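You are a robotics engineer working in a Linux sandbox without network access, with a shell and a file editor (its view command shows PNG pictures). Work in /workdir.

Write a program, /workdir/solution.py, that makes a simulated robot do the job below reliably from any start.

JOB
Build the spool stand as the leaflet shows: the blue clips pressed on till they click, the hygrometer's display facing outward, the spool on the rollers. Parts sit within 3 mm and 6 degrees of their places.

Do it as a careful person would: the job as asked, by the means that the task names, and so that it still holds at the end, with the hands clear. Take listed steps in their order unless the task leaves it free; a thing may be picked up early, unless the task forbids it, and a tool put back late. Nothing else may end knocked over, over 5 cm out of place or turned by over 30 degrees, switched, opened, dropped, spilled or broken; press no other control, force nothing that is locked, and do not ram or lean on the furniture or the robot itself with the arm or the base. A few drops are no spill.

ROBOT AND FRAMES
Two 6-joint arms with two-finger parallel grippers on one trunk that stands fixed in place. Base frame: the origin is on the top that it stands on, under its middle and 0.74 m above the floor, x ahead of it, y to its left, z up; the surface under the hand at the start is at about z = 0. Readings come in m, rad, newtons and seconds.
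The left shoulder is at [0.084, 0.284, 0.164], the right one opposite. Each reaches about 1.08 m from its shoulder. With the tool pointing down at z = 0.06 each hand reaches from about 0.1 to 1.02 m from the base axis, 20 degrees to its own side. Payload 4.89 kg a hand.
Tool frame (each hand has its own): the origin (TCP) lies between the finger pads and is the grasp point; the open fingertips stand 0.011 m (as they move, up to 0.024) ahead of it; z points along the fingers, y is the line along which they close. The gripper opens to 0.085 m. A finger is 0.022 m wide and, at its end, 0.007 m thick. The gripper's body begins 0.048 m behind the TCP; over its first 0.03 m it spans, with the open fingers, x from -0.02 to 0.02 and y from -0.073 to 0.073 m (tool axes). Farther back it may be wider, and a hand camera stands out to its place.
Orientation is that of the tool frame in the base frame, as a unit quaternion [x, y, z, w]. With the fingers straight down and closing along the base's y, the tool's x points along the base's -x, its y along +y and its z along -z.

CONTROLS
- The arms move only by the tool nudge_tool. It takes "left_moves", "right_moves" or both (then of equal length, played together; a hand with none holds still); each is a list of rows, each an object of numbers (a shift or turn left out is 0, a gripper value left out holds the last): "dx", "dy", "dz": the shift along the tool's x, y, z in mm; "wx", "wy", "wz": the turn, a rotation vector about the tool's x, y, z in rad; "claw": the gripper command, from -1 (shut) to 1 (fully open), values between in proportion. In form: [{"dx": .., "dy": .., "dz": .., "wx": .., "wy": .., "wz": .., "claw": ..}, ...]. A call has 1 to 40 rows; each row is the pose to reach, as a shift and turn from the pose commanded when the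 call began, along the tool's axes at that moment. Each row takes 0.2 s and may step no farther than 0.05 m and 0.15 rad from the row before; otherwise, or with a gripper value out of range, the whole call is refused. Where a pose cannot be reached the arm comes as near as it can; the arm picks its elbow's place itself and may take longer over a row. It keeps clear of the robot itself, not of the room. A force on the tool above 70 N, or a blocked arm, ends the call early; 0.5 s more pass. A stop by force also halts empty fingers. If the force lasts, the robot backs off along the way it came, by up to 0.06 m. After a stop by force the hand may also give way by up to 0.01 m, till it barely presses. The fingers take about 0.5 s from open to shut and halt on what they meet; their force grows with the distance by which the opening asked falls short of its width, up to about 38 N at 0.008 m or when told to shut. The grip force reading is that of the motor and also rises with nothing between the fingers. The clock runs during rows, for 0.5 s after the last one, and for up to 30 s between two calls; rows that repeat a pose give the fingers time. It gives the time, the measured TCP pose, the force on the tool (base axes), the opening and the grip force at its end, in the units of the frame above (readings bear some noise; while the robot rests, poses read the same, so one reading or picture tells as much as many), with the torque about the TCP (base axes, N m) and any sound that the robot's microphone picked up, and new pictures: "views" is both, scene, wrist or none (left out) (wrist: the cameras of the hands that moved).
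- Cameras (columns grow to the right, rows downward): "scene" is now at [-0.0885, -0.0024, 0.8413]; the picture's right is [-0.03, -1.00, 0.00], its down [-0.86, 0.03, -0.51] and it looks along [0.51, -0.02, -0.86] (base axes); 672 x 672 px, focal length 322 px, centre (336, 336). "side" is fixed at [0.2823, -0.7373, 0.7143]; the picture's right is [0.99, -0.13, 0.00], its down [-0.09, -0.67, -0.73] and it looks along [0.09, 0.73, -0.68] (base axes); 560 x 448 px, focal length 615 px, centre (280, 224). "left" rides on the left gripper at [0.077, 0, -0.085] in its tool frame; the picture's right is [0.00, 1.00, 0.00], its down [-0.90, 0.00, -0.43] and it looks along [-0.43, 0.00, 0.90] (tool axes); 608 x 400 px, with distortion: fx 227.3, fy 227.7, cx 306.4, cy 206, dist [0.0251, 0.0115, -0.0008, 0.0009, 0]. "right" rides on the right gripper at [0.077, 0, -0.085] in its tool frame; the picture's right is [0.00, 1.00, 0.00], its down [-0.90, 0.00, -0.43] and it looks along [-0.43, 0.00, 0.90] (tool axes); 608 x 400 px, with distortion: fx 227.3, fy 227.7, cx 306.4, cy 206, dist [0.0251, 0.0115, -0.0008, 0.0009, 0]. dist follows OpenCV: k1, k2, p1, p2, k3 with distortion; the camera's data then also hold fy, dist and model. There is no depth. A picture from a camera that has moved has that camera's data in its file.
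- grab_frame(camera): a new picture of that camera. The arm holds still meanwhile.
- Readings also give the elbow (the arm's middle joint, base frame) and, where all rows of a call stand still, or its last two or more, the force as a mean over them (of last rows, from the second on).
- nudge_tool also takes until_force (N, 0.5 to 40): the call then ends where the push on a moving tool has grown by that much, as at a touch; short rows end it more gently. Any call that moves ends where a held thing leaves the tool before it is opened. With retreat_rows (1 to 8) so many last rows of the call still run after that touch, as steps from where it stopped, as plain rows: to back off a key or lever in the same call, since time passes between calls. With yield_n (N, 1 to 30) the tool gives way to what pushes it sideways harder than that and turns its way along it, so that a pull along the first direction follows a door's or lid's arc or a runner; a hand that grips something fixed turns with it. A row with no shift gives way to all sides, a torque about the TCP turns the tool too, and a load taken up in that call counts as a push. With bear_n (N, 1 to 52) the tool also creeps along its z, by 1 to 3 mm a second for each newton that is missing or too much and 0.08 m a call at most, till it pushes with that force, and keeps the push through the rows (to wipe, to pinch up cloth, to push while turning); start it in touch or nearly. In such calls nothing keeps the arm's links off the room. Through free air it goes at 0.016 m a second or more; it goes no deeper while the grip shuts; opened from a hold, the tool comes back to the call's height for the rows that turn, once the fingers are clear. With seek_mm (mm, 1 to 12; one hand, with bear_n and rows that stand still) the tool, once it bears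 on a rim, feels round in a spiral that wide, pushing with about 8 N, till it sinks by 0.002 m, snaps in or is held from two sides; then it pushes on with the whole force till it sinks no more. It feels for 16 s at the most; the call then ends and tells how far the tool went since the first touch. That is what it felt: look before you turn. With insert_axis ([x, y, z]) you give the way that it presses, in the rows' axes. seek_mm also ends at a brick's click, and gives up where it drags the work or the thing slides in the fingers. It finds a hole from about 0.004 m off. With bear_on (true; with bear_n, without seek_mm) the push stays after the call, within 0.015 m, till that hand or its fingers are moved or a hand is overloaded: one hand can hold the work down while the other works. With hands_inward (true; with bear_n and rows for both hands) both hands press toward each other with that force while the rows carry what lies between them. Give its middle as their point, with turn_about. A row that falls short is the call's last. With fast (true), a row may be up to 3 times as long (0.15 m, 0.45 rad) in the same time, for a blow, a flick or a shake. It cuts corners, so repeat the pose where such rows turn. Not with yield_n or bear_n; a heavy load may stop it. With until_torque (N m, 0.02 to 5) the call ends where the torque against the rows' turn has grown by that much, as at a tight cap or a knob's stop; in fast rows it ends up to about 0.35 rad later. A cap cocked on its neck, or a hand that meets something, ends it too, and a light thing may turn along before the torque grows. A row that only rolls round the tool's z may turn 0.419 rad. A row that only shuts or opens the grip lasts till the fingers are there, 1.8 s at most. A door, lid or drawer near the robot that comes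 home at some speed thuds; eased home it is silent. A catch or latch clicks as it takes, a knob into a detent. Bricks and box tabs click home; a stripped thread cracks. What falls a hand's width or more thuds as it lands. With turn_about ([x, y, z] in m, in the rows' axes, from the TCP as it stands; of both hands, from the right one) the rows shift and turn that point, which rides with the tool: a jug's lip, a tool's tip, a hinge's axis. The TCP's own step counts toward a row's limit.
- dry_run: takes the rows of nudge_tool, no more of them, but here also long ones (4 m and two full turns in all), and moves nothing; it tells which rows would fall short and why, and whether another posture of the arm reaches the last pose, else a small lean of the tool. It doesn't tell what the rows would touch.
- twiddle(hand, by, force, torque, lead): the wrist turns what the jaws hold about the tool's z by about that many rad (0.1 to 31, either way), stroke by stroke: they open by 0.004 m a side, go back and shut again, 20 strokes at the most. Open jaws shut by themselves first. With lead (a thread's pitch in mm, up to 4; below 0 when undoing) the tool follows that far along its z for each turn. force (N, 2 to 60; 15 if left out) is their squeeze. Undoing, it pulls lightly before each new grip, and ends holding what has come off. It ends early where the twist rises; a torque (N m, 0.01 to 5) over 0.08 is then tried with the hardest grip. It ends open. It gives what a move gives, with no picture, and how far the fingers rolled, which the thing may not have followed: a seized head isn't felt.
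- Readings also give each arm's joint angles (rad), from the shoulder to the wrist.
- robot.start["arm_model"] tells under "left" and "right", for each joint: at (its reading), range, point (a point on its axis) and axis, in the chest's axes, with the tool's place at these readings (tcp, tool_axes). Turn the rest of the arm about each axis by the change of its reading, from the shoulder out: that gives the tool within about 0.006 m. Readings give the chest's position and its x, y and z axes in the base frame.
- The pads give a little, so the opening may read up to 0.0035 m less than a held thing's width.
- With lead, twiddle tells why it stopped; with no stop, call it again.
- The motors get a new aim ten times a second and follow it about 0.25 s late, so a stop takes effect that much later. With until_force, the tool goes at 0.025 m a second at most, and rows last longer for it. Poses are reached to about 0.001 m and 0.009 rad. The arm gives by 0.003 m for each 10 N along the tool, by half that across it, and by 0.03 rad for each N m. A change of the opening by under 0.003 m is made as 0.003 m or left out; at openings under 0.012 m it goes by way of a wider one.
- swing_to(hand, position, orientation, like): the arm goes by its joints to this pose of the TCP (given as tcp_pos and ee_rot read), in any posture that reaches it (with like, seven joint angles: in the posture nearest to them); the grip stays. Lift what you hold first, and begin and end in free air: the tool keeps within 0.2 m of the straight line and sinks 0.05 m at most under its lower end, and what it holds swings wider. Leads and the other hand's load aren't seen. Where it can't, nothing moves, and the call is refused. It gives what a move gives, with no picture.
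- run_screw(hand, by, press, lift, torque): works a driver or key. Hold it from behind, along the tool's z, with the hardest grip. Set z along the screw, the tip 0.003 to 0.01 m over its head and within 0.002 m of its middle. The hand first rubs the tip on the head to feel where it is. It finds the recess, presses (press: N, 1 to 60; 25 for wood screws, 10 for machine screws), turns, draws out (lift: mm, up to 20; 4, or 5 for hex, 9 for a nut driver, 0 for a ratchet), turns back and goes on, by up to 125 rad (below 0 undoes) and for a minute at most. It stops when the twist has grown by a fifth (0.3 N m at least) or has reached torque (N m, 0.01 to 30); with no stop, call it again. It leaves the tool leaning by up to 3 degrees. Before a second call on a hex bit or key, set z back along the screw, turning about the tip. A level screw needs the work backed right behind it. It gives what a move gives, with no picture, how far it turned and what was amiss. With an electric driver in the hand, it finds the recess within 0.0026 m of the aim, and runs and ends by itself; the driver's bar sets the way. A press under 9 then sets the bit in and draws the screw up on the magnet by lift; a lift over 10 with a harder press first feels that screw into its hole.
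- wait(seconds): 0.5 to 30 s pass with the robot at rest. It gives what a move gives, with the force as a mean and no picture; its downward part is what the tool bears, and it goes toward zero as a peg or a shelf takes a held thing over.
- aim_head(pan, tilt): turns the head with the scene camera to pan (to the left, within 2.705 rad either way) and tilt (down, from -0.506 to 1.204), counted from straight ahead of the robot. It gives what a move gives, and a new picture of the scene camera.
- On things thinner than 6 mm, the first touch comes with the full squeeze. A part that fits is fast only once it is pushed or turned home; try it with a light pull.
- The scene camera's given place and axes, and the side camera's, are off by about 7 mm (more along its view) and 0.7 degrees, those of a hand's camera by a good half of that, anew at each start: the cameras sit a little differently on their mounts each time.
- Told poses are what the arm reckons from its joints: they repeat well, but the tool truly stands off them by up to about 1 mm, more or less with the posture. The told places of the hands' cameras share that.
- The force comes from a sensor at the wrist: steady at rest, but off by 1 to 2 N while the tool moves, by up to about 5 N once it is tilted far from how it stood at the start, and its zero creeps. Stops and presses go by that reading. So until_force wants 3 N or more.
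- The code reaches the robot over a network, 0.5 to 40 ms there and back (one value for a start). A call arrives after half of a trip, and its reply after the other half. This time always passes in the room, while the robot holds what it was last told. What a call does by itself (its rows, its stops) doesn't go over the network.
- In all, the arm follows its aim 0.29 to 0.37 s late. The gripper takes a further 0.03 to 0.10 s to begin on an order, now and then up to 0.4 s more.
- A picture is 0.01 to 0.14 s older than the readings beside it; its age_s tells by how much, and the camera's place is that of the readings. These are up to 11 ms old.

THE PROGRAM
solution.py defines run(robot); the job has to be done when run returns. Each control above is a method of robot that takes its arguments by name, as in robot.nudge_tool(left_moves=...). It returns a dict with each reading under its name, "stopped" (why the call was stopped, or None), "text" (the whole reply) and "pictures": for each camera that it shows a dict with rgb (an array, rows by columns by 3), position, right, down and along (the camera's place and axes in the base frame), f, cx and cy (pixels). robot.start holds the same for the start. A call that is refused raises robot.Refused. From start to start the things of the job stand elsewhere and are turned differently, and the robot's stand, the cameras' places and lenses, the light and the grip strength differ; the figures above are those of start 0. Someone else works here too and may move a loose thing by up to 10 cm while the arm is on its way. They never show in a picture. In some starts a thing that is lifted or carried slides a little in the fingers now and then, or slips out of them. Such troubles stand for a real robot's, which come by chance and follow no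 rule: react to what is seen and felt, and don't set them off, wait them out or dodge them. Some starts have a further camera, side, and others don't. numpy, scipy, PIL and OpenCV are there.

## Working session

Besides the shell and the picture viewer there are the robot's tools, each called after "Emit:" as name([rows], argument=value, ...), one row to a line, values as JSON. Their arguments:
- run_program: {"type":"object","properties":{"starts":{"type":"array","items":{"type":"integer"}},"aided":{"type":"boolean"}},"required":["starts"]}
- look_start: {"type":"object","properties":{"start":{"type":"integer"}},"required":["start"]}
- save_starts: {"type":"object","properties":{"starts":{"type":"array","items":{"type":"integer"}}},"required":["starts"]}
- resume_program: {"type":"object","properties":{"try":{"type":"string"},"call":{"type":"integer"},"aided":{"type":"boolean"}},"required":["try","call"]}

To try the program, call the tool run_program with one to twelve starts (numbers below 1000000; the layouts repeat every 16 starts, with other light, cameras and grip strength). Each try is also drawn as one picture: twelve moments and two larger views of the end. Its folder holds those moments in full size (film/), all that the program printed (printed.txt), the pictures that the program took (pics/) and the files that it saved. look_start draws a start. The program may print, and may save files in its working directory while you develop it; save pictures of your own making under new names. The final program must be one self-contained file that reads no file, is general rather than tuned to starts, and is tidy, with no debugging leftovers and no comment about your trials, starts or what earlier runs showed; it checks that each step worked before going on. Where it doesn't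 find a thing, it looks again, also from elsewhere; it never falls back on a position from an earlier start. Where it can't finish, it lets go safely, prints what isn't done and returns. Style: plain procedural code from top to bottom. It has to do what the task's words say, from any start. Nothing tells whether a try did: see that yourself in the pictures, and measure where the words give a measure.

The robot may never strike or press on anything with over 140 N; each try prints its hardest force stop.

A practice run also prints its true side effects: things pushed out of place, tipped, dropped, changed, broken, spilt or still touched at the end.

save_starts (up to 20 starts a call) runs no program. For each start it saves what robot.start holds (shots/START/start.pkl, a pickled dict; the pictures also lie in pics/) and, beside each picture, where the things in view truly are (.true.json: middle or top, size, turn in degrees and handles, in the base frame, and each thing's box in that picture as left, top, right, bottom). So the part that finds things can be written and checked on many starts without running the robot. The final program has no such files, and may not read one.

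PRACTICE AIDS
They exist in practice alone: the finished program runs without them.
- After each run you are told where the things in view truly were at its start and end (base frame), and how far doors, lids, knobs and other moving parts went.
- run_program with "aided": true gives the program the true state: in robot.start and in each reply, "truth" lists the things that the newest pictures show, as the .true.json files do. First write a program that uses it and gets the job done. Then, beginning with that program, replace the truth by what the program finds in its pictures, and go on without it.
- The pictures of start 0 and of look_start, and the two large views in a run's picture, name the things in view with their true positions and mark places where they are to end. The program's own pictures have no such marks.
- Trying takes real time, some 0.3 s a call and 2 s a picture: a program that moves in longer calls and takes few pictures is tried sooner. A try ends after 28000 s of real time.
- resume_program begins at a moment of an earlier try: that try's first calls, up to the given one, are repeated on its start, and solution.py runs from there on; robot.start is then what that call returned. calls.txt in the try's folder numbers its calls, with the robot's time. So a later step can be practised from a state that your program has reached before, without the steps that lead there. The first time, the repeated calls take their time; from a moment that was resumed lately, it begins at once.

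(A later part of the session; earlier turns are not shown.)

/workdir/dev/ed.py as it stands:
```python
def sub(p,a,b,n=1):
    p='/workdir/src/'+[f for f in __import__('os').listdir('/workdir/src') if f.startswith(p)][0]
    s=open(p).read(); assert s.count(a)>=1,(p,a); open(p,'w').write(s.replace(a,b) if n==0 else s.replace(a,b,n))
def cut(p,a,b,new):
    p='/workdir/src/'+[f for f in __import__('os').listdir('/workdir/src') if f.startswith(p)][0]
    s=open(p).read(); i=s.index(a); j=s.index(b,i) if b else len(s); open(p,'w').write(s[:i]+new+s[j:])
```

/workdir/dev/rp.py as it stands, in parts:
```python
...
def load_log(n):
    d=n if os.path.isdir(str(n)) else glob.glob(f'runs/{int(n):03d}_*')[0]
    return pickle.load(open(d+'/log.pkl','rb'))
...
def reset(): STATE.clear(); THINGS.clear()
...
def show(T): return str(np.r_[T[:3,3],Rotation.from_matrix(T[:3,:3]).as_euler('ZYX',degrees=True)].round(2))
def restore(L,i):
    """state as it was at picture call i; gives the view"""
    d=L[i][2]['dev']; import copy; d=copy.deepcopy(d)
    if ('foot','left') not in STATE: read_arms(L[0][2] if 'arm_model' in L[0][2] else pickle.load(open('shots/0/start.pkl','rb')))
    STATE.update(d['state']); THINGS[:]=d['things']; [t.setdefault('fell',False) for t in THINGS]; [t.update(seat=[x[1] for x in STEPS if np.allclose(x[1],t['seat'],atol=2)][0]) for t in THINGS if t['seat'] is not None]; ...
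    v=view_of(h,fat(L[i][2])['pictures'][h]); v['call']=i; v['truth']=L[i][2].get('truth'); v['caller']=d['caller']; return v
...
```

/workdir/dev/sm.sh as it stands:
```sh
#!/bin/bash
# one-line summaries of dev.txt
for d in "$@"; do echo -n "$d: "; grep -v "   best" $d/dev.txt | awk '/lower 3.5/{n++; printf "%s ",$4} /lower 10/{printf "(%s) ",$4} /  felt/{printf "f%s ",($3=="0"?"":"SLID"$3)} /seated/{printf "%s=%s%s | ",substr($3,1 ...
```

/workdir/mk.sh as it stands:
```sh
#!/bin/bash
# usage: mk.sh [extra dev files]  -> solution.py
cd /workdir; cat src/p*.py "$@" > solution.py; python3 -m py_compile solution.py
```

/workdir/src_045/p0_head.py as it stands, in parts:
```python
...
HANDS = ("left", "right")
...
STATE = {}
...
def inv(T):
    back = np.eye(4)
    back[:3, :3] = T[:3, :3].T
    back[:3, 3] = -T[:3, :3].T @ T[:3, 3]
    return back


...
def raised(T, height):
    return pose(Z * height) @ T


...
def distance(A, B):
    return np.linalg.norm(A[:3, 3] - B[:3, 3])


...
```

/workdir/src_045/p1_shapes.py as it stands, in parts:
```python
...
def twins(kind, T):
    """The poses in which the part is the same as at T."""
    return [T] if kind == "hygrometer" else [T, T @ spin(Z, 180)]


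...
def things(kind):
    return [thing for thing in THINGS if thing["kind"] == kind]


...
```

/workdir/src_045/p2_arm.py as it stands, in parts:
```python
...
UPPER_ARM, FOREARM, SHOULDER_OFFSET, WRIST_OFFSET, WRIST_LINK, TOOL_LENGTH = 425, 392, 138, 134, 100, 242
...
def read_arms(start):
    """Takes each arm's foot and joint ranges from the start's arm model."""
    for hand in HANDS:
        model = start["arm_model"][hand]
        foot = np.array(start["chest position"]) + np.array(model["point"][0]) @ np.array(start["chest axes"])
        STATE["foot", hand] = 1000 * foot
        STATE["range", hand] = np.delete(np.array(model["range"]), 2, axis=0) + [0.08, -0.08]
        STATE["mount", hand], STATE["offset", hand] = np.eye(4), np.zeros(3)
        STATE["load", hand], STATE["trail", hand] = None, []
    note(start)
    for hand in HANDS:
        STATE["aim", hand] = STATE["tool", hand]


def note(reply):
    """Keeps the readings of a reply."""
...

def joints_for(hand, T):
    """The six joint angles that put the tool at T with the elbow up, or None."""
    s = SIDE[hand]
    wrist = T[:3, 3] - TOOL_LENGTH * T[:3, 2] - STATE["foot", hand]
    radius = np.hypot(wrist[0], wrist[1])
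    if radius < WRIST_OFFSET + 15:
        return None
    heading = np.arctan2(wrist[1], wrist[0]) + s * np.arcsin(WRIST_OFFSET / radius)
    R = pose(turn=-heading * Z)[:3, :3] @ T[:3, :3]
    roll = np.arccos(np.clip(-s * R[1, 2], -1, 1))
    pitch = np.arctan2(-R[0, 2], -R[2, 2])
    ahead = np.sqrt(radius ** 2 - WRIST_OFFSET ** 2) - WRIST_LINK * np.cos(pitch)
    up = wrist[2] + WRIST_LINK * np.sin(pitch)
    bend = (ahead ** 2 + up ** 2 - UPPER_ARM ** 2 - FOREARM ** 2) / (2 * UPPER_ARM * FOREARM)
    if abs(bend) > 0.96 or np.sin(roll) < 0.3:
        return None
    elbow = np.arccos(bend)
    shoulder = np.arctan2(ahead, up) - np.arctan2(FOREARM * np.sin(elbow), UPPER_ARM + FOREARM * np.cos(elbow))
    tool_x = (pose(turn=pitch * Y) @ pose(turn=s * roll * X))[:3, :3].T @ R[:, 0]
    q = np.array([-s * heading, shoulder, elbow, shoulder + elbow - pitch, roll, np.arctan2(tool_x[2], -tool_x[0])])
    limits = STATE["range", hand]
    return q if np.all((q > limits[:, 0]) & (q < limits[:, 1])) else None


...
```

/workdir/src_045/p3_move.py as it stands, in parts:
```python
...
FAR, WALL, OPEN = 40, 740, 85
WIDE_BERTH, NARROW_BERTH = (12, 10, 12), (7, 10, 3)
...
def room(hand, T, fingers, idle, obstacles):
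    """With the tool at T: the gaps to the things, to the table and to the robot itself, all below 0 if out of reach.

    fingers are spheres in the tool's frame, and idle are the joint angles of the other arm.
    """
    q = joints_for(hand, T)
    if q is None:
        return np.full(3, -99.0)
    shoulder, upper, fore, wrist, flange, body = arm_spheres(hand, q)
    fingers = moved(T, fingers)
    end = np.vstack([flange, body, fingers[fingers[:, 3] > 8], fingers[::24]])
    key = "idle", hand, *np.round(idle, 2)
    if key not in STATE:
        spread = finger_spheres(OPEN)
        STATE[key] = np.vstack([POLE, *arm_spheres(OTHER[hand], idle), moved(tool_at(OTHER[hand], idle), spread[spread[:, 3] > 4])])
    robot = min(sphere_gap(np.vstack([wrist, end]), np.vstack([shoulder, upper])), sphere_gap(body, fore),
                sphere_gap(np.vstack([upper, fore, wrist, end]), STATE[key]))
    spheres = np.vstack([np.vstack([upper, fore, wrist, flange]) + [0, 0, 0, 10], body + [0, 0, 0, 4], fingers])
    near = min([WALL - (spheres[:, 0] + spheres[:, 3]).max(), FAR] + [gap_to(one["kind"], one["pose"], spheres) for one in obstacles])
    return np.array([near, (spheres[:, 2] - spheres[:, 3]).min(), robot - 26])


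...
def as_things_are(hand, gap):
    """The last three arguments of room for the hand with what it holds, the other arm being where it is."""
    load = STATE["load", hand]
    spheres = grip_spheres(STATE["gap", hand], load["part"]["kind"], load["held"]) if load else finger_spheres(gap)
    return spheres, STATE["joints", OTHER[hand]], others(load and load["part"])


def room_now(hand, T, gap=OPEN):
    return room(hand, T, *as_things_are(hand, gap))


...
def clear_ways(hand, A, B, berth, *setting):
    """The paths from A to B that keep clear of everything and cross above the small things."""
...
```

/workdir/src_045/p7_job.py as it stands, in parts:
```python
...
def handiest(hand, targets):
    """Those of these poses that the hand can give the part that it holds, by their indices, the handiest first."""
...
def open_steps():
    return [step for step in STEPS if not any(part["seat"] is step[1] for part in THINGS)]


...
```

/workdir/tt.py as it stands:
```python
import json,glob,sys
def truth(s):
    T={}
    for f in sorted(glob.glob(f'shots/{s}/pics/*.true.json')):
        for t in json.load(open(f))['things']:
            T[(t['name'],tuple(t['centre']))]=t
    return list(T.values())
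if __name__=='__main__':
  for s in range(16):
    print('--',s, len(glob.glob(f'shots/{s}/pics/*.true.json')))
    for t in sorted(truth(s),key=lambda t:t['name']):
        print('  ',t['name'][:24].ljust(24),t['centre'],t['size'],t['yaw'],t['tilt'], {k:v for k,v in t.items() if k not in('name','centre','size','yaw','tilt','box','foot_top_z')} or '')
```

Emit:
run_program(starts=[60,62,63,64,65,66,67,68])

```text
start 60: the program ran to its end; ended at 1344 s after 692 calls; force stops 0; side effects: none; picture: runs/045_start60/film.png
truly, at the start (base frame, m): stand base middle [0.426, -0.017, 0.008], turned -81.0 degrees; orange side frame middle [0.438, 0.238, 0.033], turned -88.0 degrees; white roller middle [0.367, 0.275, 0.026], turned -88.0 degrees; orange side frame middle [0.484, 0.239, 0.033], turned -88.0 degrees; white roller middle [0.369, 0.195, 0.026], turned -88.0 degrees; green desiccant pod middle [0.417, -0.403, 0.022], turned 134.0 degrees; black hygrometer middle [0.236, -0.131, 0.019], turned -78.0 degrees; yellow filament eye middle [0.232, -0.313, 0.04], turned -129.0 degrees; small sample spool middle [0.453, -0.244, 0.084], turned -111.0 degrees; blue axle clip middle [0.306, 0.391, 0.006], turned -104.0 degrees; blue axle clip middle [0.318, 0.043, 0.006], turned -85.0 degrees; blue axle clip middle [0.196, 0.107, 0.006], turned 14.0 degrees; blue axle clip middle [0.237, -0.051, 0.006], turned -160.0 degrees; leaflet middle [0.641, 0.084, 0.133], turned -84.0 degrees; parts board middle [0.386, 0.236, 0.009], turned -88.0 degrees; spool rest middle [0.454, -0.242, 0.01], turned -111.0 degrees
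truly, at the end (base frame, m): stand base middle [0.427, -0.017, 0.008], turned -81.0 degrees; orange side frame middle [0.46, -0.012, 0.033], turned -81.0 degrees; white roller middle [0.421, 0.023, 0.048], turned -81.0 degrees; orange side frame middle [0.393, -0.022, 0.033], turned -81.0 degrees; white roller middle [0.433, -0.057, 0.048], turned -81.0 degrees; green desiccant pod middle [0.411, 0.078, 0.028], turned -81.0 degrees; black hygrometer middle [0.412, -0.112, 0.025], turned -81.0 degrees; yellow filament eye middle [0.466, -0.108, 0.04], turned -81.0 degrees; small sample spool middle [0.427, -0.017, 0.116], turned -81.0 degrees; blue axle clip middle [0.4, -0.062, 0.063], turned 99.0 degrees; blue axle clip middle [0.387, 0.017, 0.063], turned 99.0 degrees; blue axle clip middle [0.454, 0.028, 0.063], turned 99.0 degrees; blue axle clip middle [0.467, -0.051, 0.063], turned 99.0 degrees; spare part rest middle [0.34, 1.02, 0.011], turned -90.0 degrees
Trying again: the clip has slid in the fingers
Trying again: the clip left the fingers
The spool stand is built.

start 62: the program ran to its end; ended at 1234 s after 637 calls; force stops 0; side effects: none; picture: runs/045_start62/film.png
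truly, at the start (base frame, m): stand base middle [0.373, -0.072, 0.008], turned -106.0 degrees; orange side frame middle [0.358, 0.222, 0.033], turned -94.0 degrees; white roller middle [0.29, 0.266, 0.026], turned -94.0 degrees; orange side frame middle [0.404, 0.219, 0.033], turned -94.0 degrees; white roller middle [0.285, 0.186, 0.026], turned -94.0 degrees; green desiccant pod middle [0.238, -0.159, 0.022], turned 101.0 degrees; black hygrometer middle [0.34, -0.49, 0.019], turned 158.0 degrees; yellow filament eye middle [0.207, -0.349, 0.04], turned -102.0 degrees; small sample spool middle [0.454, -0.32, 0.084], turned -69.0 degrees; blue axle clip middle [0.152, -0.069, 0.006], turned 30.0 degrees; blue axle clip middle [0.327, 0.384, 0.006], turned -129.0 degrees; blue axle clip middle [0.211, 0.038, 0.006], turned 11.0 degrees; blue axle clip middle [0.16, -0.136, 0.006], turned -21.0 degrees; leaflet middle [0.64, -0.013, 0.133], turned -97.0 degrees; spool rest middle [0.453, -0.318, 0.01], turned -69.0 degrees; guide rest middle [0.207, -0.349, 0.007], turned -102.0 degrees
truly, at the end (base frame, m): stand base middle [0.373, -0.072, 0.008], turned -106.0 degrees; orange side frame middle [0.341, -0.062, 0.033], turned -106.0 degrees; white roller middle [0.385, -0.033, 0.048], turned -106.0 degrees; orange side frame middle [0.406, -0.081, 0.033], turned -106.0 degrees; white roller middle [0.362, -0.111, 0.048], turned -106.0 degrees; green desiccant pod middle [0.4, 0.02, 0.028], turned 74.0 degrees; black hygrometer middle [0.319, -0.151, 0.025], turned -106.0 degrees; yellow filament eye middle [0.369, -0.171, 0.04], turned -106.0 degrees; small sample spool middle [0.373, -0.072, 0.116], turned -106.0 degrees; blue axle clip middle [0.417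, -0.043, 0.063], turned 74.0 degrees; blue axle clip middle [0.33, -0.101, 0.063], turned 74.0 degrees; blue axle clip middle [0.395, -0.12, 0.063], turned 74.0 degrees; blue axle clip middle [0.352, -0.024, 0.063], turned 74.0 degrees; new hot end middle [0.337, 0.97, 0.029], turned -90.0 degrees; spare part rest middle [0.34, 0.97, 0.011], turned -90.0 degrees
The spool stand is built.

start 63: the program ran to its end; ended at 1437 s after 728 calls; force stops 0; side effects: none; picture: runs/045_start63/film.png
truly, at the start (base frame, m): stand base middle [0.401, -0.032, 0.008], turned -126.0 degrees; orange side frame middle [0.426, 0.313, 0.033], turned -82.0 degrees; white roller middle [0.351, 0.341, 0.026], turned -82.0 degrees; orange side frame middle [0.472, 0.32, 0.033], turned -82.0 degrees; white roller middle [0.363, 0.262, 0.026], turned -82.0 degrees; green desiccant pod middle [0.189, -0.123, 0.022], turned -120.0 degrees; black hygrometer middle [0.222, -0.066, 0.019], turned -14.0 degrees; yellow filament eye middle [0.235, -0.362, 0.04], turned -94.0 degrees; small sample spool middle [0.404, -0.278, 0.084], turned -91.0 degrees; blue axle clip middle [0.395, 0.125, 0.006], turned -60.0 degrees; blue axle clip middle [0.195, 0.434, 0.006], turned -102.0 degrees; blue axle clip middle [0.225, 0.126, 0.006], turned 71.0 degrees; blue axle clip middle [0.258, 0.044, 0.006], turned -18.0 degrees; leaflet middle [0.641, 0.01, 0.133], turned -87.0 degrees; spool rest middle [0.404, -0.276, 0.01], turned -91.0 degrees; parts board middle [0.375, 0.305, 0.009], turned -82.0 degrees
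truly, at the end (base frame, m): stand base middle [0.4, -0.032, 0.008], turned -126.0 degrees; orange side frame middle [0.428, -0.052, 0.033], turned -126.0 degrees; white roller middle [0.425, 0.0, 0.048], turned -126.0 degrees; orange side frame middle [0.373, -0.012, 0.033], turned -126.0 degrees; white roller middle [0.377, -0.065, 0.048], turned -126.0 degrees; green desiccant pod middle [0.457, 0.045, 0.028], turned -126.0 degrees; black hygrometer middle [0.322, -0.088, 0.025], turned -126.0 degrees; yellow filament eye middle [0.364, -0.124, 0.04], turned 54.0 degrees; small sample spool middle [0.4, -0.032, 0.116], turned -126.0 degrees; blue axle clip middle [0.405, -0.085, 0.063], turned -126.0 degrees; blue axle clip middle [0.397, 0.02, 0.063], turned 54.0 degrees; blue axle clip middle [0.452, -0.02, 0.063], turned 54.0 degrees; blue axle clip middle [0.349, -0.045, 0.063], turned -126.0 degrees
Trying again: the clip has slid in the fingers
Trying again: the clip has slid in the fingers
Trying again: the clip has slid in the fingers
Trying again: the pod is not where it was
The spool stand is built.

start 64: the program ran to its end; ended at 1251 s after 632 calls; force stops 0; side effects: none; picture: runs/045_start64/film.png
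truly, at the start (base frame, m): stand base middle [0.436, -0.057, 0.008], turned 91.0 degrees; orange side frame middle [0.417, 0.205, 0.033], turned -90.0 degrees; white roller middle [0.347, 0.244, 0.026], turned -90.0 degrees; orange side frame middle [0.463, 0.205, 0.033], turned -90.0 degrees; white roller middle [0.347, 0.164, 0.026], turned -90.0 degrees; green desiccant pod middle [0.288, -0.234, 0.022], turned -89.0 degrees; black hygrometer middle [0.484, -0.22, 0.019], turned -113.0 degrees; yellow filament eye middle [0.194, -0.305, 0.04], turned -119.0 degrees; small sample spool middle [0.432, -0.335, 0.084], turned -93.0 degrees; blue axle clip middle [0.298, 0.396, 0.006], turned 85.0 degrees; blue axle clip middle [0.398, 0.372, 0.006], turned -22.0 degrees; blue axle clip middle [0.261, -0.024, 0.006], turned 116.0 degrees; blue axle clip middle [0.526, 0.273, 0.006], turned -144.0 degrees; leaflet middle [0.645, 0.013, 0.133], turned -88.0 degrees; parts board middle [0.365, 0.205, 0.009], turned -90.0 degrees; spool rest middle [0.432, -0.333, 0.01], turned -93.0 degrees
truly, at the end (base frame, m): stand base middle [0.436, -0.057, 0.008], turned 91.0 degrees; orange side frame middle [0.402, -0.057, 0.033], turned -89.0 degrees; white roller middle [0.438, -0.097, 0.048], turned -89.0 degrees; orange side frame middle [0.47, -0.056, 0.033], turned -89.0 degrees; white roller middle [0.435, -0.016, 0.048], turned 91.0 degrees; green desiccant pod middle [0.438, -0.153, 0.028], turned -89.0 degrees; black hygrometer middle [0.464, 0.035, 0.025], turned 91.0 degrees; yellow filament eye middle [0.409, 0.039, 0.04], turned -88.0 degrees; small sample spool middle [0.435, -0.057, 0.116], turned -89.0 degrees; blue axle clip middle [0.471, -0.096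, 0.063], turned -89.0 degrees; blue axle clip middle [0.469, -0.016, 0.063], turned 91.0 degrees; blue axle clip middle [0.401, -0.017, 0.063], turned 92.0 degrees; blue axle clip middle [0.403, -0.097, 0.063], turned 92.0 degrees
Trying again: the roller is not where it was
Trying again: there is no way to the clip's place
Trying again: the right hand cannot get out of the way
Trying again: the right hand cannot get out of the way
Trying again: the right hand cannot get out of the way
Trying again: the right hand cannot get out of the way
Trying again: the right hand cannot get out of the way
Trying again: the right hand cannot get out of the way
Trying again: the right hand cannot get out of the way
Trying again: the right hand cannot get out of the way
Trying again: the clip left the fingers
The spool stand is built.

start 65: the program ran to its end; ended at 930 s after 497 calls; force stops 0; side effects: none; picture: runs/045_start65/film.png
truly, at the start (base frame, m): stand base middle [0.398, -0.025, 0.008], turned -153.0 degrees; orange side frame middle [0.417, 0.205, 0.033], turned -90.0 degrees; white roller middle [0.347, 0.244, 0.026], turned -90.0 degrees; orange side frame middle [0.463, 0.205, 0.033], turned -90.0 degrees; white roller middle [0.347, 0.164, 0.026], turned -90.0 degrees; green desiccant pod middle [0.195, -0.49, 0.022], turned -13.0 degrees; black hygrometer middle [0.123, -0.115, 0.019], turned -154.0 degrees; yellow filament eye middle [0.28, -0.394, 0.04], turned -113.0 degrees; small sample spool middle [0.351, -0.229, 0.084], turned -96.0 degrees; blue axle clip middle [0.5, 0.301, 0.006], turned 84.0 degrees; blue axle clip middle [0.208, -0.034, 0.006], turned -98.0 degrees; blue axle clip middle [0.183, 0.226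, 0.006], turned 74.0 degrees; blue axle clip middle [0.141, -0.052, 0.006], turned -178.0 degrees; leaflet middle [0.658, -0.031, 0.133], turned -90.0 degrees; spool rest middle [0.351, -0.227, 0.01], turned -96.0 degrees; parts board middle [0.365, 0.205, 0.009], turned -90.0 degrees
truly, at the end (base frame, m): stand base middle [0.398, -0.025, 0.008], turned -153.0 degrees; orange side frame middle [0.413, -0.055, 0.033], turned -153.0 degrees; white roller middle [0.435, -0.007, 0.048], turned -154.0 degrees; orange side frame middle [0.383, 0.006, 0.033], turned -153.0 degrees; white roller middle [0.362, -0.043, 0.048], turned -154.0 degrees; green desiccant pod middle [0.484, 0.019, 0.028], turned 27.0 degrees; black hygrometer middle [0.303, -0.039, 0.025], turned -154.0 degrees; yellow filament eye middle [0.323, -0.089, 0.04], turned -154.0 degrees; small sample spool middle [0.398, -0.024, 0.116], turned -154.0 degrees; blue axle clip middle [0.419, 0.024, 0.063], turned 27.0 degrees; blue axle clip middle [0.378, -0.073, 0.063], turned 26.0 degrees; blue axle clip middle [0.347, -0.012, 0.063], turned 27.0 degrees; blue axle clip middle [0.449, -0.037, 0.063], turned -154.0 degrees
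The spool stand is built.

start 66: the program ran to its end; ended at 921 s after 497 calls; force stops 0; side effects: none; picture: runs/045_start66/film.png
truly, at the start (base frame, m): stand base middle [0.253, -0.057, 0.008], turned 164.0 degrees; orange side frame middle [0.421, 0.152, 0.033], turned -91.0 degrees; white roller middle [0.352, 0.192, 0.026], turned -91.0 degrees; orange side frame middle [0.467, 0.151, 0.033], turned -91.0 degrees; white roller middle [0.35, 0.112, 0.026], turned -91.0 degrees; green desiccant pod middle [0.317, -0.217, 0.022], turned -108.0 degrees; black hygrometer middle [0.153, -0.18, 0.019], turned 58.0 degrees; yellow filament eye middle [0.244, -0.388, 0.04], turned -108.0 degrees; small sample spool middle [0.422, -0.35, 0.084], turned -98.0 degrees; blue axle clip middle [0.093, 0.054, 0.006], turned 114.0 degrees; blue axle clip middle [0.424, 0.288, 0.006], turned -142.0 degrees; blue axle clip middle [0.195, 0.261, 0.006], turned -54.0 degrees; blue axle clip middle [0.19, 0.081, 0.006], turned 33.0 degrees; leaflet middle [0.617, 0.005, 0.133], turned -88.0 degrees; spool rest middle [0.422, -0.348, 0.01], turned -98.0 degrees; guide rest middle [0.244, -0.388, 0.007], turned -108.0 degrees
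truly, at the end (base frame, m): stand base middle [0.253, -0.057, 0.008], turned 164.0 degrees; orange side frame middle [0.243, -0.09, 0.033], turned 164.0 degrees; white roller middle [0.292, -0.067, 0.048], turned 164.0 degrees; orange side frame middle [0.262, -0.025, 0.033], turned 164.0 degrees; white roller middle [0.214, -0.045, 0.048], turned 164.0 degrees; green desiccant pod middle [0.345, -0.084, 0.028], turned -16.0 degrees; black hygrometer middle [0.173, -0.004, 0.025], turned 164.0 degrees; yellow filament eye middle [0.154, -0.054, 0.04], turned -16.0 degrees; small sample spool middle [0.252, -0.058, 0.116], turned -16.0 degrees; blue axle clip middle [0.282, -0.101, 0.063], turned -16.0 degrees; blue axle clip middle [0.301, -0.036, 0.063], turned -16.0 degrees; blue axle clip middle [0.224, -0.014, 0.063], turned -15.0 degrees; blue axle clip middle [0.205, -0.079, 0.063], turned -16.0 degrees; new hot end middle [0.338, 0.92, 0.029], turned -90.0 degrees; spare part rest middle [0.34, 0.92, 0.011], turned -90.0 degrees; clogged hot end middle [0.422, 1.026, 0.011], turned -90.0 degrees
The spool stand is built.

start 67: the program ran to its end; ended at 1157 s after 621 calls; force stops 0; side effects: none; picture: runs/045_start67/film.png
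truly, at the start (base frame, m): stand base middle [0.341, 0.009, 0.008], turned -85.0 degrees; orange side frame middle [0.417, 0.255, 0.033], turned -90.0 degrees; white roller middle [0.347, 0.294, 0.026], turned -90.0 degrees; orange side frame middle [0.463, 0.255, 0.033], turned -90.0 degrees; white roller middle [0.347, 0.214, 0.026], turned -90.0 degrees; green desiccant pod middle [0.229, -0.101, 0.022], turned 121.0 degrees; black hygrometer middle [0.274, -0.334, 0.019], turned 146.0 degrees; yellow filament eye middle [0.333, -0.248, 0.04], turned -108.0 degrees; small sample spool middle [0.45, -0.285, 0.084], turned -124.0 degrees; blue axle clip middle [0.18, 0.131, 0.006], turned -33.0 degrees; blue axle clip middle [0.561, 0.255, 0.006], turned -74.0 degrees; blue axle clip middle [0.248, 0.06, 0.006], turned -82.0 degrees; blue axle clip middle [0.471, 0.05, 0.006], turned 7.0 degrees; parts board middle [0.365, 0.255, 0.009], turned -90.0 degrees; leaflet middle [0.637, -0.035, 0.133], turned -92.0 degrees; spool rest middle [0.451, -0.284, 0.01], turned -124.0 degrees
truly, at the end (base frame, m): stand base middle [0.341, 0.008, 0.008], turned -85.0 degrees; orange side frame middle [0.375, 0.011, 0.033], turned -85.0 degrees; white roller middle [0.339, 0.048, 0.048], turned -86.0 degrees; orange side frame middle [0.307, 0.005, 0.033], turned -85.0 degrees; white roller middle [0.345, -0.032, 0.048], turned -86.0 degrees; green desiccant pod middle [0.333, 0.104, 0.028], turned 95.0 degrees; black hygrometer middle [0.319, -0.085, 0.025], turned -85.0 degrees; yellow filament eye middle [0.373, -0.086, 0.04], turned -85.0 degrees; small sample spool middle [0.342, 0.008, 0.116], turned -86.0 degrees; blue axle clip middle [0.372, 0.05, 0.063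], turned -86.0 degrees; blue axle clip middle [0.311, -0.035, 0.063], turned -86.0 degrees; blue axle clip middle [0.304, 0.045, 0.063], turned -85.0 degrees; blue axle clip middle [0.378, -0.029, 0.063], turned -85.0 degrees
Trying again: the clip has slid in the fingers
The spool stand is built.

start 68: the program ran to its end; ended at 1033 s after 532 calls; force stops 0; side effects: none; picture: runs/045_start68/film.png
truly, at the start (base frame, m): stand base middle [0.359, -0.039, 0.008], turned 179.0 degrees; orange side frame middle [0.391, 0.193, 0.033], turned -88.0 degrees; white roller middle [0.32, 0.229, 0.026], turned -88.0 degrees; orange side frame middle [0.437, 0.195, 0.033], turned -88.0 degrees; white roller middle [0.323, 0.149, 0.026], turned -88.0 degrees; green desiccant pod middle [0.255, -0.261, 0.022], turned 64.0 degrees; black hygrometer middle [0.264, -0.14, 0.019], turned -178.0 degrees; yellow filament eye middle [0.274, -0.445, 0.04], turned -94.0 degrees; small sample spool middle [0.427, -0.359, 0.084], turned -70.0 degrees; blue axle clip middle [0.232, 0.044, 0.006], turned 58.0 degrees; blue axle clip middle [0.111, 0.095, 0.006], turned 73.0 degrees; blue axle clip middle [0.109, 0.035, 0.006], turned 59.0 degrees; blue axle clip middle [0.427, 0.349, 0.006], turned -134.0 degrees; leaflet middle [0.627, -0.109, 0.133], turned -98.0 degrees; spool rest middle [0.427, -0.358, 0.01], turned -70.0 degrees; parts board middle [0.34, 0.19, 0.009], turned -88.0 degrees
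truly, at the end (base frame, m): stand base middle [0.359, -0.039, 0.008], turned 179.0 degrees; orange side frame middle [0.359, -0.073, 0.033], turned 179.0 degrees; white roller middle [0.4, -0.039, 0.048], turned 179.0 degrees; orange side frame middle [0.36, -0.005, 0.033], turned 179.0 degrees; white roller middle [0.319, -0.038, 0.048], turned 179.0 degrees; green desiccant pod middle [0.455, -0.04, 0.028], turned -1.0 degrees; black hygrometer middle [0.269, -0.008, 0.025], turned 179.0 degrees; yellow filament eye middle [0.263, -0.062, 0.04], turned -1.0 degrees; small sample spool middle [0.36, -0.039, 0.116], turned -1.0 degrees; blue axle clip middle [0.319, -0.073, 0.063], turned -1.0 degrees; blue axle clip middle [0.32, -0.005, 0.063], turned -1.0 degrees; blue axle clip middle [0.399, -0.074, 0.063], turned -1.0 degrees; blue axle clip middle [0.4, -0.006, 0.063], turned 0.0 degrees
The spool stand is built.
```

```bash
cd /workdir; bash dev/sm.sh runs/045_*; grep -v best runs/045_start64/dev.txt | grep -B12 -A22 "no way to the clip"
```

```text
runs/045_start60: -0.3 fram=0.84 | 8.1 (-0.3) fram=0.89 | -0.3 roll=0.89 | -0.5 roll=0.86 | 8.2 9.4 
   T@216 clip has slid in the; 4.5 5.9 7.3 f 6.0 7.2 6.0 6.5 6.1 6.3 6.1 7.3 7.3 7.2 7.4 1.8 clip=0.85 | p0.5 | 5.4 6.0 f 5.6 5.3 5.5 5.4 5.9 5.4 5.6 5.5 5.6 5.3 6.0 5.6 5.6 5.6 6.0 5.4 5.7 5.2 (4.8) 6.0 4.2 (None) clip=0.85 | p0.6 | D 0.1 2.9 (2.7) clip=0.84 | p0.9 | 
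   T@457 clip left the fingers 0.51; D 0.7 1.8 clip=0.85 | p0.7 | 16.1 16.0 fSLID6.0 8.8 10.1 f 0.1 pod=0.81 | 2.1 hygr=0.84 | 9.0 9.8 f 9.4 9.2 9.9 8.7 (-0.1) eye=0.83 | 0.1 spoo=0.85 | 
runs/045_start62: -0.1 fram=0.89 | 0.0 fram=0.92 | -0.2 roll=0.88 | -0.2 roll=0.88 | D 0.1 5.4 6.3 f 5.0 (None) clip=0.87 | p0.6 | D 0.3 4.9 (0.5) clip=0.85 | p0.6 | D -0.4 5.4 6.7 f 4.9 (1.5) clip=0.75 | p1.0 | 1.5 clip=0.76 | p0.7 | 8.7 9.6 f -0.3 pod=0.83 | 8.5 (None) hygr=0.8 | 0.2 eye=0.73 | -0.0 spoo=0.87 | 
runs/045_start63: 0.0 fram=0.87 | -0.2 fram=0.87 | -0.7 roll=0.86 | -0.5 roll=0.81 | 8.4 9.2 
   T@217 clip has slid in the; 0.5 4.2 (3.7) 4.9 (4.8) 
   T@248 clip has slid in the; 0.6 7.0 7.2 f 6.5 7.1 6.4 7.0 7.1 6.1 6.9 6.9 7.0 7.7 8.2 8.2 
   T@301 clip has slid in the; 1.3 4.3 (0.7) clip=0.87 | p0.4 | 5.7 7.0 f 5.2 (1.8) clip=0.85 | p0.7 | 6.2 7.4 f 2.3 clip=0.85 | p0.5 | D 0.4 6.4 7.5 f 6.3 6.0 6.8 5.8 7.4 7.0 1.9 clip=0.86 | p-0.1 | 
   T@531 pod is not where it; 13.2 13.3 fSLID3.3 10.2 10.3 f 9.6 9.0 9.6 0.3 pod=0.84 | -0.6 hygr=0.86 | 9.8 10.6 f 10.1 9.6 9.4 0.5 eye=0.83 | 0.3 spoo=0.85 | 
runs/045_start64: 0.0 fram=0.91 | -0.0 fram=0.9 | 
   T@150 roller is not where it; -0.1 roll=0.86 | 0.2 roll=0.85 | 5.8 7.2 f 5.5 1.8 clip=0.88 | p0.6 | 5.3 7.2 f 5.8 5.7 6.5 5.9 6.3 5.5 6.6 1.6 clip=0.88 | p0.5 | 
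   T@345 is no way to the; 
   T@346 right hand cannot get out; 
   T@347 right hand cannot get out; 
   T@348 right hand cannot get out; 
   T@349 right hand cannot get out; 
   T@350 right hand cannot get out; 
   T@351 right hand cannot get out; 
   T@352 right hand cannot get out; 
   T@353 right hand cannot get out; 1.8 clip=0.85 | p0.2 | 
   T@417 clip left the fingers 0.86; 7.2 7.8 f 6.9 2.5 clip=0.87 | p0.7 | -0.4 pod=0.76 | -0.2 hygr=0.87 | 9.9 10.1 f 9.0 9.9 9.1 9.8 9.0 9.0 10.1 0.1 eye=0.79 | 0.1 spoo=0.83 | 
runs/045_start65: 0.1 fram=0.92 | 8.7 (7.5) 10.3 f 8.5 (-0.0) fram=0.88 | -0.2 roll=0.84 | 0.1 roll=0.86 | 5.1 (1.4) clip=0.91 | p0.9 | 1.8 clip=0.87 | p1.0 | 6.2 7.5 f 2.3 clip=0.85 | p0.9 | 2.0 clip=0.85 | p1.0 | 7.4 (None) pod=0.75 | -0.2 hygr=0.75 | 9.1 10.4 f 0.3 eye=0.91 | 0.1 spoo=0.78 | 
runs/045_start66: -0.2 fram=0.89 | -0.2 fram=0.87 | -0.0 roll=0.85 | 0.3 roll=0.92 | 1.4 clip=0.83 | p1.0 | 1.3 clip=0.88 | p1.0 | 5.7 7.3 f 2.2 clip=0.83 | p0.5 | 1.2 clip=0.88 | p0.5 | 8.3 (-0.9) pod=0.86 | -0.7 hygr=0.77 | -0.1 eye=0.9 | -0.3 spoo=0.78 | 
runs/045_start67: 8.5 (-0.1) fram=0.91 | 8.2 (-0.2) fram=0.85 | -0.2 roll=0.9 | -0.7 roll=0.87 | 7.2 8.0 f 6.3 6.9 7.3 6.8 6.5 7.8 7.1 7.1 2.4 clip=0.84 | p0.6 | 6.7 8.1 f 6.9 7.4 7.2 8.3 8.4 
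   T@308 clip has slid in the; 0.4 6.1 7.7 f 6.6 6.4 7.0 2.2 clip=0.89 | p0.5 | 5.5 7.2 f 2.0 clip=0.85 | p0.6 | 5.2 (1.4) clip=0.83 | p0.7 | 9.6 9.7 f 8.2 (None) pod=0.89 | -0.1 hygr=0.83 | 9.0 9.8 f 9.9 8.9 9.0 9.9 8.8 8.9 9.8 9.7 9.9 9.1 8.8 9.7 9.7 9.4 -0.1 eye=0.88 | 0.1 spoo=0.81 | 
runs/045_start68: 0.0 fram=0.91 | 0.0 fram=0.89 | 0.2 roll=0.83 | 0.2 roll=0.84 | 1.5 clip=0.88 | p0.7 | 1.5 clip=0.89 | p0.7 | 1.5 clip=0.86 | p0.7 | D -0.0 5.6 7.0 f 5.2 (1.4) clip=0.85 | p0.4 | -0.9 pod=0.82 | 9.6 9.7 f 9.5 9.5 8.7 (-0.2) hygr=0.86 | 9.6 9.5 f 9.4 9.2 -0.4 eye=0.83 | -0.3 spoo=0.84 | 
307   lower 3.5 5.5 [-0.6 -0.3]
309   lower 3.5 6.6 [-0.6 -0.4]
311   lower 3.5 1.6 [-0.7 -0.1]
319   seated clip True 0.88 
323   lower 4 0.5 [-0.5  0.2]
326   REPLY snap None
327   pressed
333 inspect clip [397.9 374.4   5.8 -21.1  -0.   90. ] 
333 plan clip ('right', 0, 69, 22, 45)
341   refit clip [398.4 373.7   5.8 -21.6  -0.   90. ] 0.87 
343   refit clip [398.7 373.6   5.7 -22.   -0.   90. ] 0.88 
345   picked gap 22.0
345 TROUBLE there is no way to the clip's place 0.88
346 TROUBLE the right hand cannot get out of the way 0.88
347 TROUBLE the right hand cannot get out of the way 0.88
348 TROUBLE the right hand cannot get out of the way 0.88
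349 TROUBLE the right hand cannot get out of the way 0.88
350 TROUBLE the right hand cannot get out of the way 0.88
351 TROUBLE the right hand cannot get out of the way 0.88
352 TROUBLE the right hand cannot get out of the way 0.88
353 TROUBLE the right hand cannot get out of the way 0.88
372 inspect base [435.3 -57.   -0.   90.9  -0.    0. ] 
378 inspect base [435.2 -57.   -0.   91.    0.    0. ] 
382   in hand [0.5 0.  0.4] [ 0.  0. -0.] 0.79 
382   refit base [434.5 -56.9  -0.   91.   -0.    0. ] 0.93 
384   lower 3.5 1.8 [-0.5  0.2]
392   seated clip True 0.85 
396   lower 4 0.2 [0.2 0.4]
400   REPLY snap None
401   pressed
409 inspect clip [294.2 395.8   5.8  84.1   0.   90. ] 
409 plan clip ('left', 0, 65, 22, 45)
413   refit clip [294.4 395.8   5.8  84.4   0.   90. ] 0.83 
415   refit clip [294.8 395.8   5.6  85.2   0.   90. ] 0.86 
417   REPLY None stopped in row 6 (left hand): the held thing left the tool; the commanded pose is now the measured one
```

View /workdir/runs/045_start64/film.png

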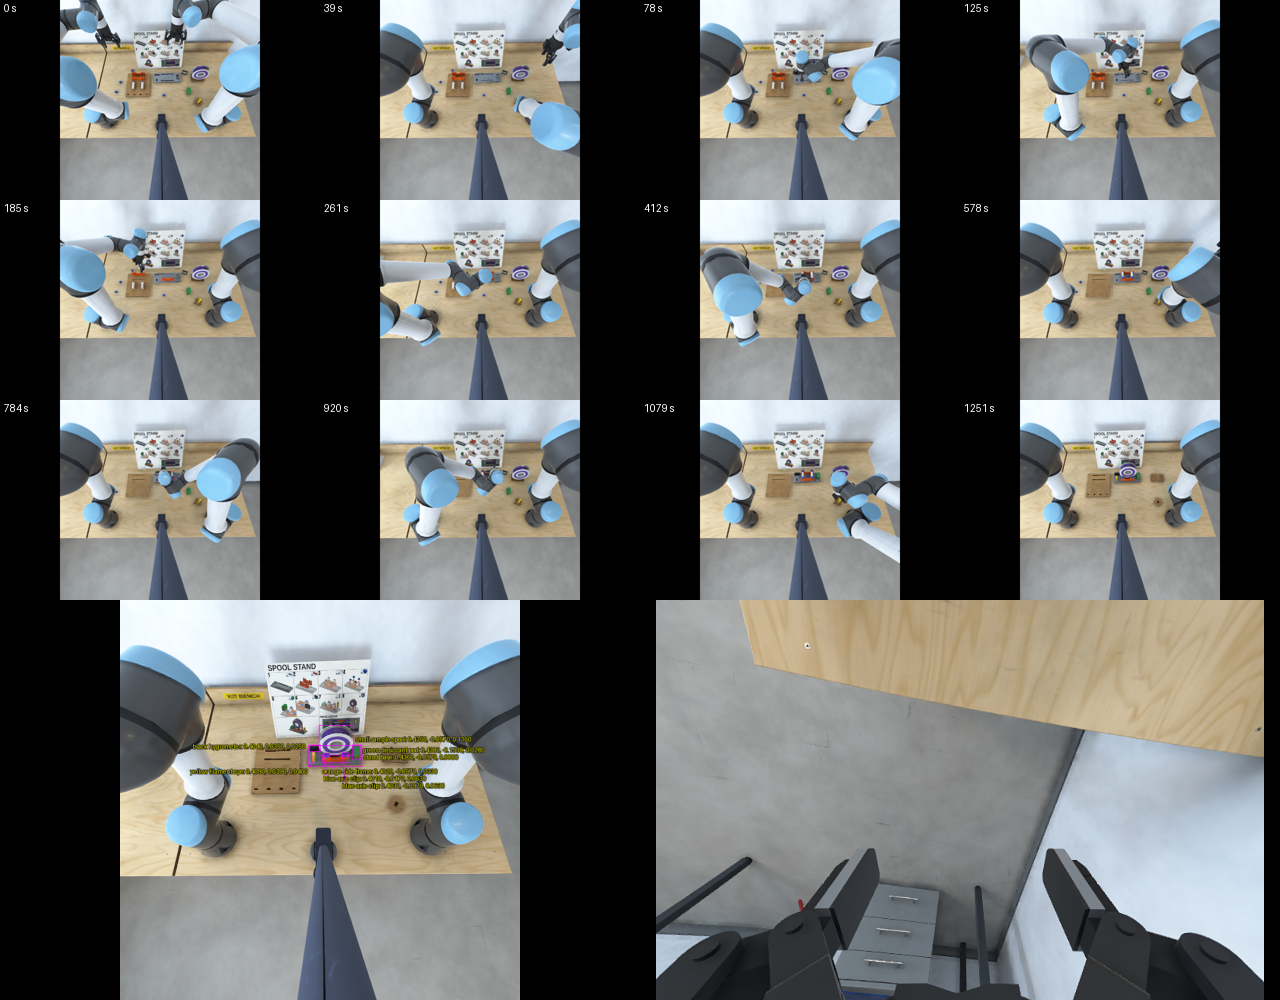

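```bash
cd /workdir; cat > /tmp/d1.py <<'E'
exec(open('/workdir/dev/rp.py').read())
L=load_log('runs/045_start64'); reset(); restore(L,343); h='right'
for i in range(340,360):
    n,kw,r=L[i]
    if 'left_tcp_pos' in r:
        note(r); q=joints_for(h,STATE['tool',h]); print(i,n,list(kw),show(STATE['tool',h]),STATE['joints',h],q is not None, np.cos(STATE['joints',h][2]).round(3),np.sin(STATE['joints',h][4]).round(2))
    else: print(i,n,r['text'][:100])
print(STATE['range',h].T)
E
python3 /tmp/d1.py
```

```text
340 nudge_tool ['right_moves'] [ 390.4   358.21   87.51   68.8   -45.08 -179.93] [0.96 0.8  1.53 3.1  1.4  2.97] True 0.04 0.99
341 grab_frame taken
342 nudge_tool ['right_moves', 'until_force'] [ 391.4   357.01   26.51   68.34  -45.11 -179.92] [0.96 0.91 1.53 3.21 1.41 2.98] False 0.04 0.99
343 grab_frame taken
344 nudge_tool ['right_moves'] [ 391.4   357.01   26.71   68.34  -45.11 -179.92] [0.96 0.91 1.53 3.21 1.41 2.98] False 0.04 0.99
345 nudge_tool ['right_moves'] [ 391.5   357.11   86.71   68.34  -45.11 -179.92] [0.96 0.8  1.53 3.11 1.41 2.98] False 0.037 0.99
346 nudge_tool ['right_moves'] [ 391.2   356.91  131.41   68.34  -45.11 -179.92] [0.96 0.73 1.52 3.03 1.41 2.98] False 0.049 0.99
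347 nudge_tool ['right_moves'] [ 391.3   356.71  176.41   68.34  -45.11 -179.92] [0.96 0.67 1.5  2.94 1.41 2.98] False 0.074 0.99
348 nudge_tool ['right_moves'] [ 391.3   357.11  221.31   68.34  -45.11 -179.92] [0.96 0.61 1.46 2.85 1.41 2.98] False 0.112 0.99
349 nudge_tool ['right_moves'] [ 391.5   357.31  266.01   68.34  -45.11 -179.92] [0.96 0.57 1.41 2.75 1.41 2.98] False 0.16 0.99
350 nudge_tool ['right_moves'] [ 391.8   356.31  311.41   68.34  -45.11 -179.92] [0.96 0.53 1.35 2.65 1.41 2.98] False 0.218 0.99
351 nudge_tool ['right_moves'] [ 391.6   356.61  356.51   68.34  -45.11 -179.92] [0.96 0.5  1.27 2.55 1.41 2.98] False 0.294 0.99
352 nudge_tool ['right_moves'] [ 391.5   356.81  401.31   68.34  -45.11 -179.92] [0.96 0.48 1.18 2.44 1.41 2.98] False 0.378 0.99
353 nudge_tool ['right_moves'] [ 391.9   356.71  446.11   68.34  -45.11 -179.92] [0.96 0.48 1.07 2.33 1.41 2.98] False 0.477 0.99
354 nudge_tool ['right_moves'] [ 392.8   356.81  491.11   68.34  -45.11 -179.92] [0.96 0.49 0.94 2.21 1.4  2.97] True 0.588 0.99
355 dry_run every row is in reach
356 nudge_tool ['right_moves'] [ 434.7    59.71  209.41   90.02   14.63 -179.83] [0.76 0.4  1.41 1.63 1.75 2.35] True 0.156 0.98
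357 grab_frame taken
358 dry_run every row is in reach
359 nudge_tool ['right_moves'] [318.4  -56.29 209.41 180.    14.48 180.  ] [ 0.74 -0.15  2.14  2.18  1.74  0.73] True -0.541 0.99
[[-2.89 -1.58  0.11 -1.07 -2.89 -2.97]
 [ 2.89  1.87  2.78  4.68  2.89  2.97]]
```

```bash
cd /workdir; python3 - <<'E'
exec(open('/workdir/dev/ed.py').read())
sub('p2','''        STATE["range", hand] = np.delete(np.array(model["range"]), 2, axis=0) + [0.08, -0.08]
''','''        STATE["range", hand] = np.delete(np.array(model["range"]), 2, axis=0)
        STATE["range", hand][2, 0], STATE["range", hand][4] = 0.2, (0.22, np.pi - 0.22)  # No straight elbow or wrist.
''')
sub('p2','''    if radius < WRIST_OFFSET + 15:''','''    if radius < WRIST_OFFSET + 15:''')
sub('p2','''    if abs(bend) > 0.96 or np.sin(roll) < 0.3:''','''    if abs(bend) > 1:''')
sub('p2','''    limits = STATE["range", hand]
    return q if np.all((q > limits[:, 0]) & (q < limits[:, 1])) else None
''','''    return q if leeway(hand, q) > 0 else None
''')
sub('p2','''def joints_for(hand, T):''','''def leeway(hand, q):
    """How far the joints are from the ends of their ranges."""
    return np.minimum(q - STATE["range", hand][:, 0], STATE["range", hand][:, 1] - q).min()


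def joints_for(hand, T):''')
sub('p3','''    fingers are spheres in the tool's frame, and idle are the joint angles of the other arm.
''','''    fingers are spheres in the tool's frame, and idle are the joint angles of the other arm.
    A joint near the end of its range counts as a narrow gap to the robot.
''')
sub('p3','''spheres[:, 3]).min(), robot - 26])''','''spheres[:, 3]).min(), min(robot - 26, joints)])''')
sub('p3','''    spheres = np.vstack([np.vstack([upper, fore, wrist, flange]) + [0, 0, 0, 10]''','''    joints = np.interp(leeway(hand, q), (0, 0.08, 0.18), (0, 2, FAR))
    spheres = np.vstack([np.vstack([upper, fore, wrist, flange]) + [0, 0, 0, 10]''')
E
grep -n "joints_for" src/*.py | grep -v "^src/p2"; (timeout 560 python3 dev/pl.py 0 1 2 3 4 5 6 7 > /tmp/pa.txt 2>&1 &) ; timeout 560 python3 dev/pl.py 8 9 10 11 12 13 14 15 > /tmp/pb.txt 2>&1; sleep 15; cat /tmp/pa.txt /tmp/pb.txt
cat > /tmp/d1.py <<'E'
exec(open('/workdir/dev/rp.py').read())
L=load_log('runs/045_start64'); reset(); restore(L,343); h='right'
part=min(things('clip'),key=lambda p:distance(p['pose'],STATE['tool',h])); note(L[344][2]); held=inv(STATE['tool',h])@part['pose']
STATE['load',h]={'part':part,'held':held,'taken':held,'width':22,'slack':15}; note(L[345][2])
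for k in HANDS: STATE['aim',k]=STATE['tool',k]
base=things('base')[0]; homes=[base['pose']@t for t in twins('clip',open_steps()[0][1])]; ch=handiest(h,homes); print(ch,room_now(h,STATE['tool',h]))
print(len(list(itertools.islice(clear_ways(h,STATE['aim',h],raised(homes[ch[0]]@inv(held),31.6),WIDE_BERTH,*as_things_are(h,85)),3))))
E
python3 /tmp/d1.py
```

```text
src/p3_move.py:31:    q = joints_for(hand, T)
src/p3_move.py:116:    a, b = joints_for(hand, A), joints_for(hand, B)
src/p3_move.py:218:    return joints_for(OTHER[hand], parked(OTHER[hand], choice))
src/p5_look.py:16:        q = joints_for(hand, T)
src/p5_look.py:23:        arms = np.vstack(arm_spheres(hand, joints_for(hand, T))[:3] + arm_spheres(OTHER[hand], STATE["joints", OTHER[hand]]))
src/p6_plan.py:75:        ends = [joints_for(hand, T @ grasp["tool"]) for T in (source, targets[index])] if cost < best["cost"] else [None]
src/p7_job.py:76:        q = joints_for(hand, tool) if lean(tool) < MOST_LEAN + 10 else None
src/p7_job.py:179:    choices = [(abs(joints_for(hand, T) - STATE["joints", hand]).max() + 0.01 * distance(STATE["tool", hand], T), hand, T)
0 25 fra:l/4/0 fra:l/4/0 rol:r/6/0 rol:r/7/0 cli:l/68/45 cli:l/68/45 cli:l/73/45 cli:l/68/45 pod:l/3/0 hyg:r/6/0 eye:r/12/20 spo:r/4/0
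1 22 fra:l/4/0 fra:l/4/0 rol:l/7/0 rol:l/7/0 cli:l/78/30 cli:r/68/45 cli:r/68/45 cli:l/71/38 pod:r/30/20 hyg:r/3/0 eye:r/7/10 spo:l/4/0
2 22 fra:l/4/0 fra:l/4/0 rol:r/7/0 rol:l/7/0 cli:l/78/30 cli:l/69/45 cli:r/78/30 cli:r1/78/45 pod:r/4/0 hyg:l/5/0 eye:r/13/10 spo:r/4/0
3 19 fra:l/4/0 fra:l/4/0 rol:l/7/0 rol:r/7/0 cli:l/69/45 cli:l/70/38 cli:l/68/45 cli:r/68/45 pod:r/4/0 hyg:r/10/10 eye:r/3/0 spo:r/4/0
4 40 fra:l/4/0 fra:l/4/0 rol:l/7/0 rol:l/7/0 cli:r/81/30 cli:l/68/45 cli:l/68/45 cli:DETOURr1/16/0 pod:r/9/10 hyg:r/3/0 eye:r/8/10 spo:r/4/0
5 33 fra:l/4/0 fra:l/4/0 rol:r/7/0 rol:r/7/0 cli:DETOURl/30/0 cli:l/68/45 cli:DETOURl/27/20 cli:DETOURl/26/20 pod:r/4/0 hyg:r/11/10 eye:r/17/20 spo:r/4/0
6 26 fra:l/4/0 fra:l/4/0 rol:r/7/0 rol:r/7/0 cli:DETOURl/13/0 cli:l/68/45 cli:r/68/45 cli:l/68/45 pod:r/30/30 hyg:l/4/0 eye:r/7/10 spo:r/4/0
7 24 fra:l/4/0 fra:l/4/0 rol:l/7/0 rol:l/7/0 cli:l/68/45 cli:DETOURl/8/0 cli:l/68/45 cli:r/68/45 pod:r/13/10 hyg:l/4/0 eye:r/19/20 spo:l/4/0
8 24 fra:l/4/0 fra:l/4/0 rol:r/7/0 rol:r/7/0 cli:l/78/45 cli:DETOURl/7/0 cli:l/68/45 cli:DETOURr1/17/0 pod:r/9/10 hyg:r/7/10 eye:r/18/20 spo:l/4/0
9 26 fra:r/4/0 fra:r/4/0 rol:r/7/0 rol:r/7/0 cli:r/68/52 cli:DETOURl/8/0 cli:r/68/45 cli:r/68/45 pod:l/3/0 hyg:r/5/0 eye:r/18/20 spo:r/4/0
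10 18 fra:l/4/0 fra:l/4/0 rol:l/7/0 rol:l/7/0 cli:r/68/45 cli:l/68/45 cli:l/68/45 cli:l/78/30 pod:r/9/10 hyg:l1/20/20 eye:r/4/0 spo:l/4/0
11 24 fra:l/4/0 fra:l/4/0 rol:l/7/0 rol:l/7/0 cli:l/68/45 cli:l/71/38 cli:r/81/30 cli:DETOURl/31/10 pod:l/3/0 hyg:l/4/0 eye:r/18/20 spo:r/4/0
12 25 fra:l/4/0 fra:l/4/0 rol:r/7/0 rol:r/7/0 cli:r/69/45 cli:l/69/45 cli:l/68/52 cli:DETOURr1/16/0 pod:r/4/0 hyg:l/3/0 eye:r/6/10 spo:r/3/0
13 45 fra:l/4/0 fra:l/4/0 rol:l/7/0 rol:l/7/0 cli:DETOURl/8/0 cli:r/72/38 cli:DETOURl/19/10 cli:l/70/60 pod:l/4/0 hyg:l/5/0 eye:r/6/10 spo:r/4/0
14 28 fra:l/4/0 fra:l/4/0 rol:r/7/0 rol:l/7/0 cli:DETOURl/16/0 cli:l/68/45 cli:l/70/38 cli:DETOURr1/16/0 pod:r/4/0 hyg:r/4/0 eye:r/18/20 spo:l/4/0
15 40 fra:l/4/0 fra:l/4/0 rol:l/7/0 rol:l/7/0 cli:r/72/45 cli:r/68/45 cli:l/68/45 cli:DETOURr1/39/20 pod:l/4/0 hyg:r/5/0 eye:r/13/10 spo:l/4/0
[np.int64(0)] [40.   59.01  1.97]
3
```

```bash
cd /workdir; ./mk.sh; python3 dev/lint.py; rm -rf src_046; cp -r src src_046; ./mk.sh dev/wrap.py
```

```text
unused def run
undefined set()
dups []
1764 lines; longest 135 over140 0
[]
```

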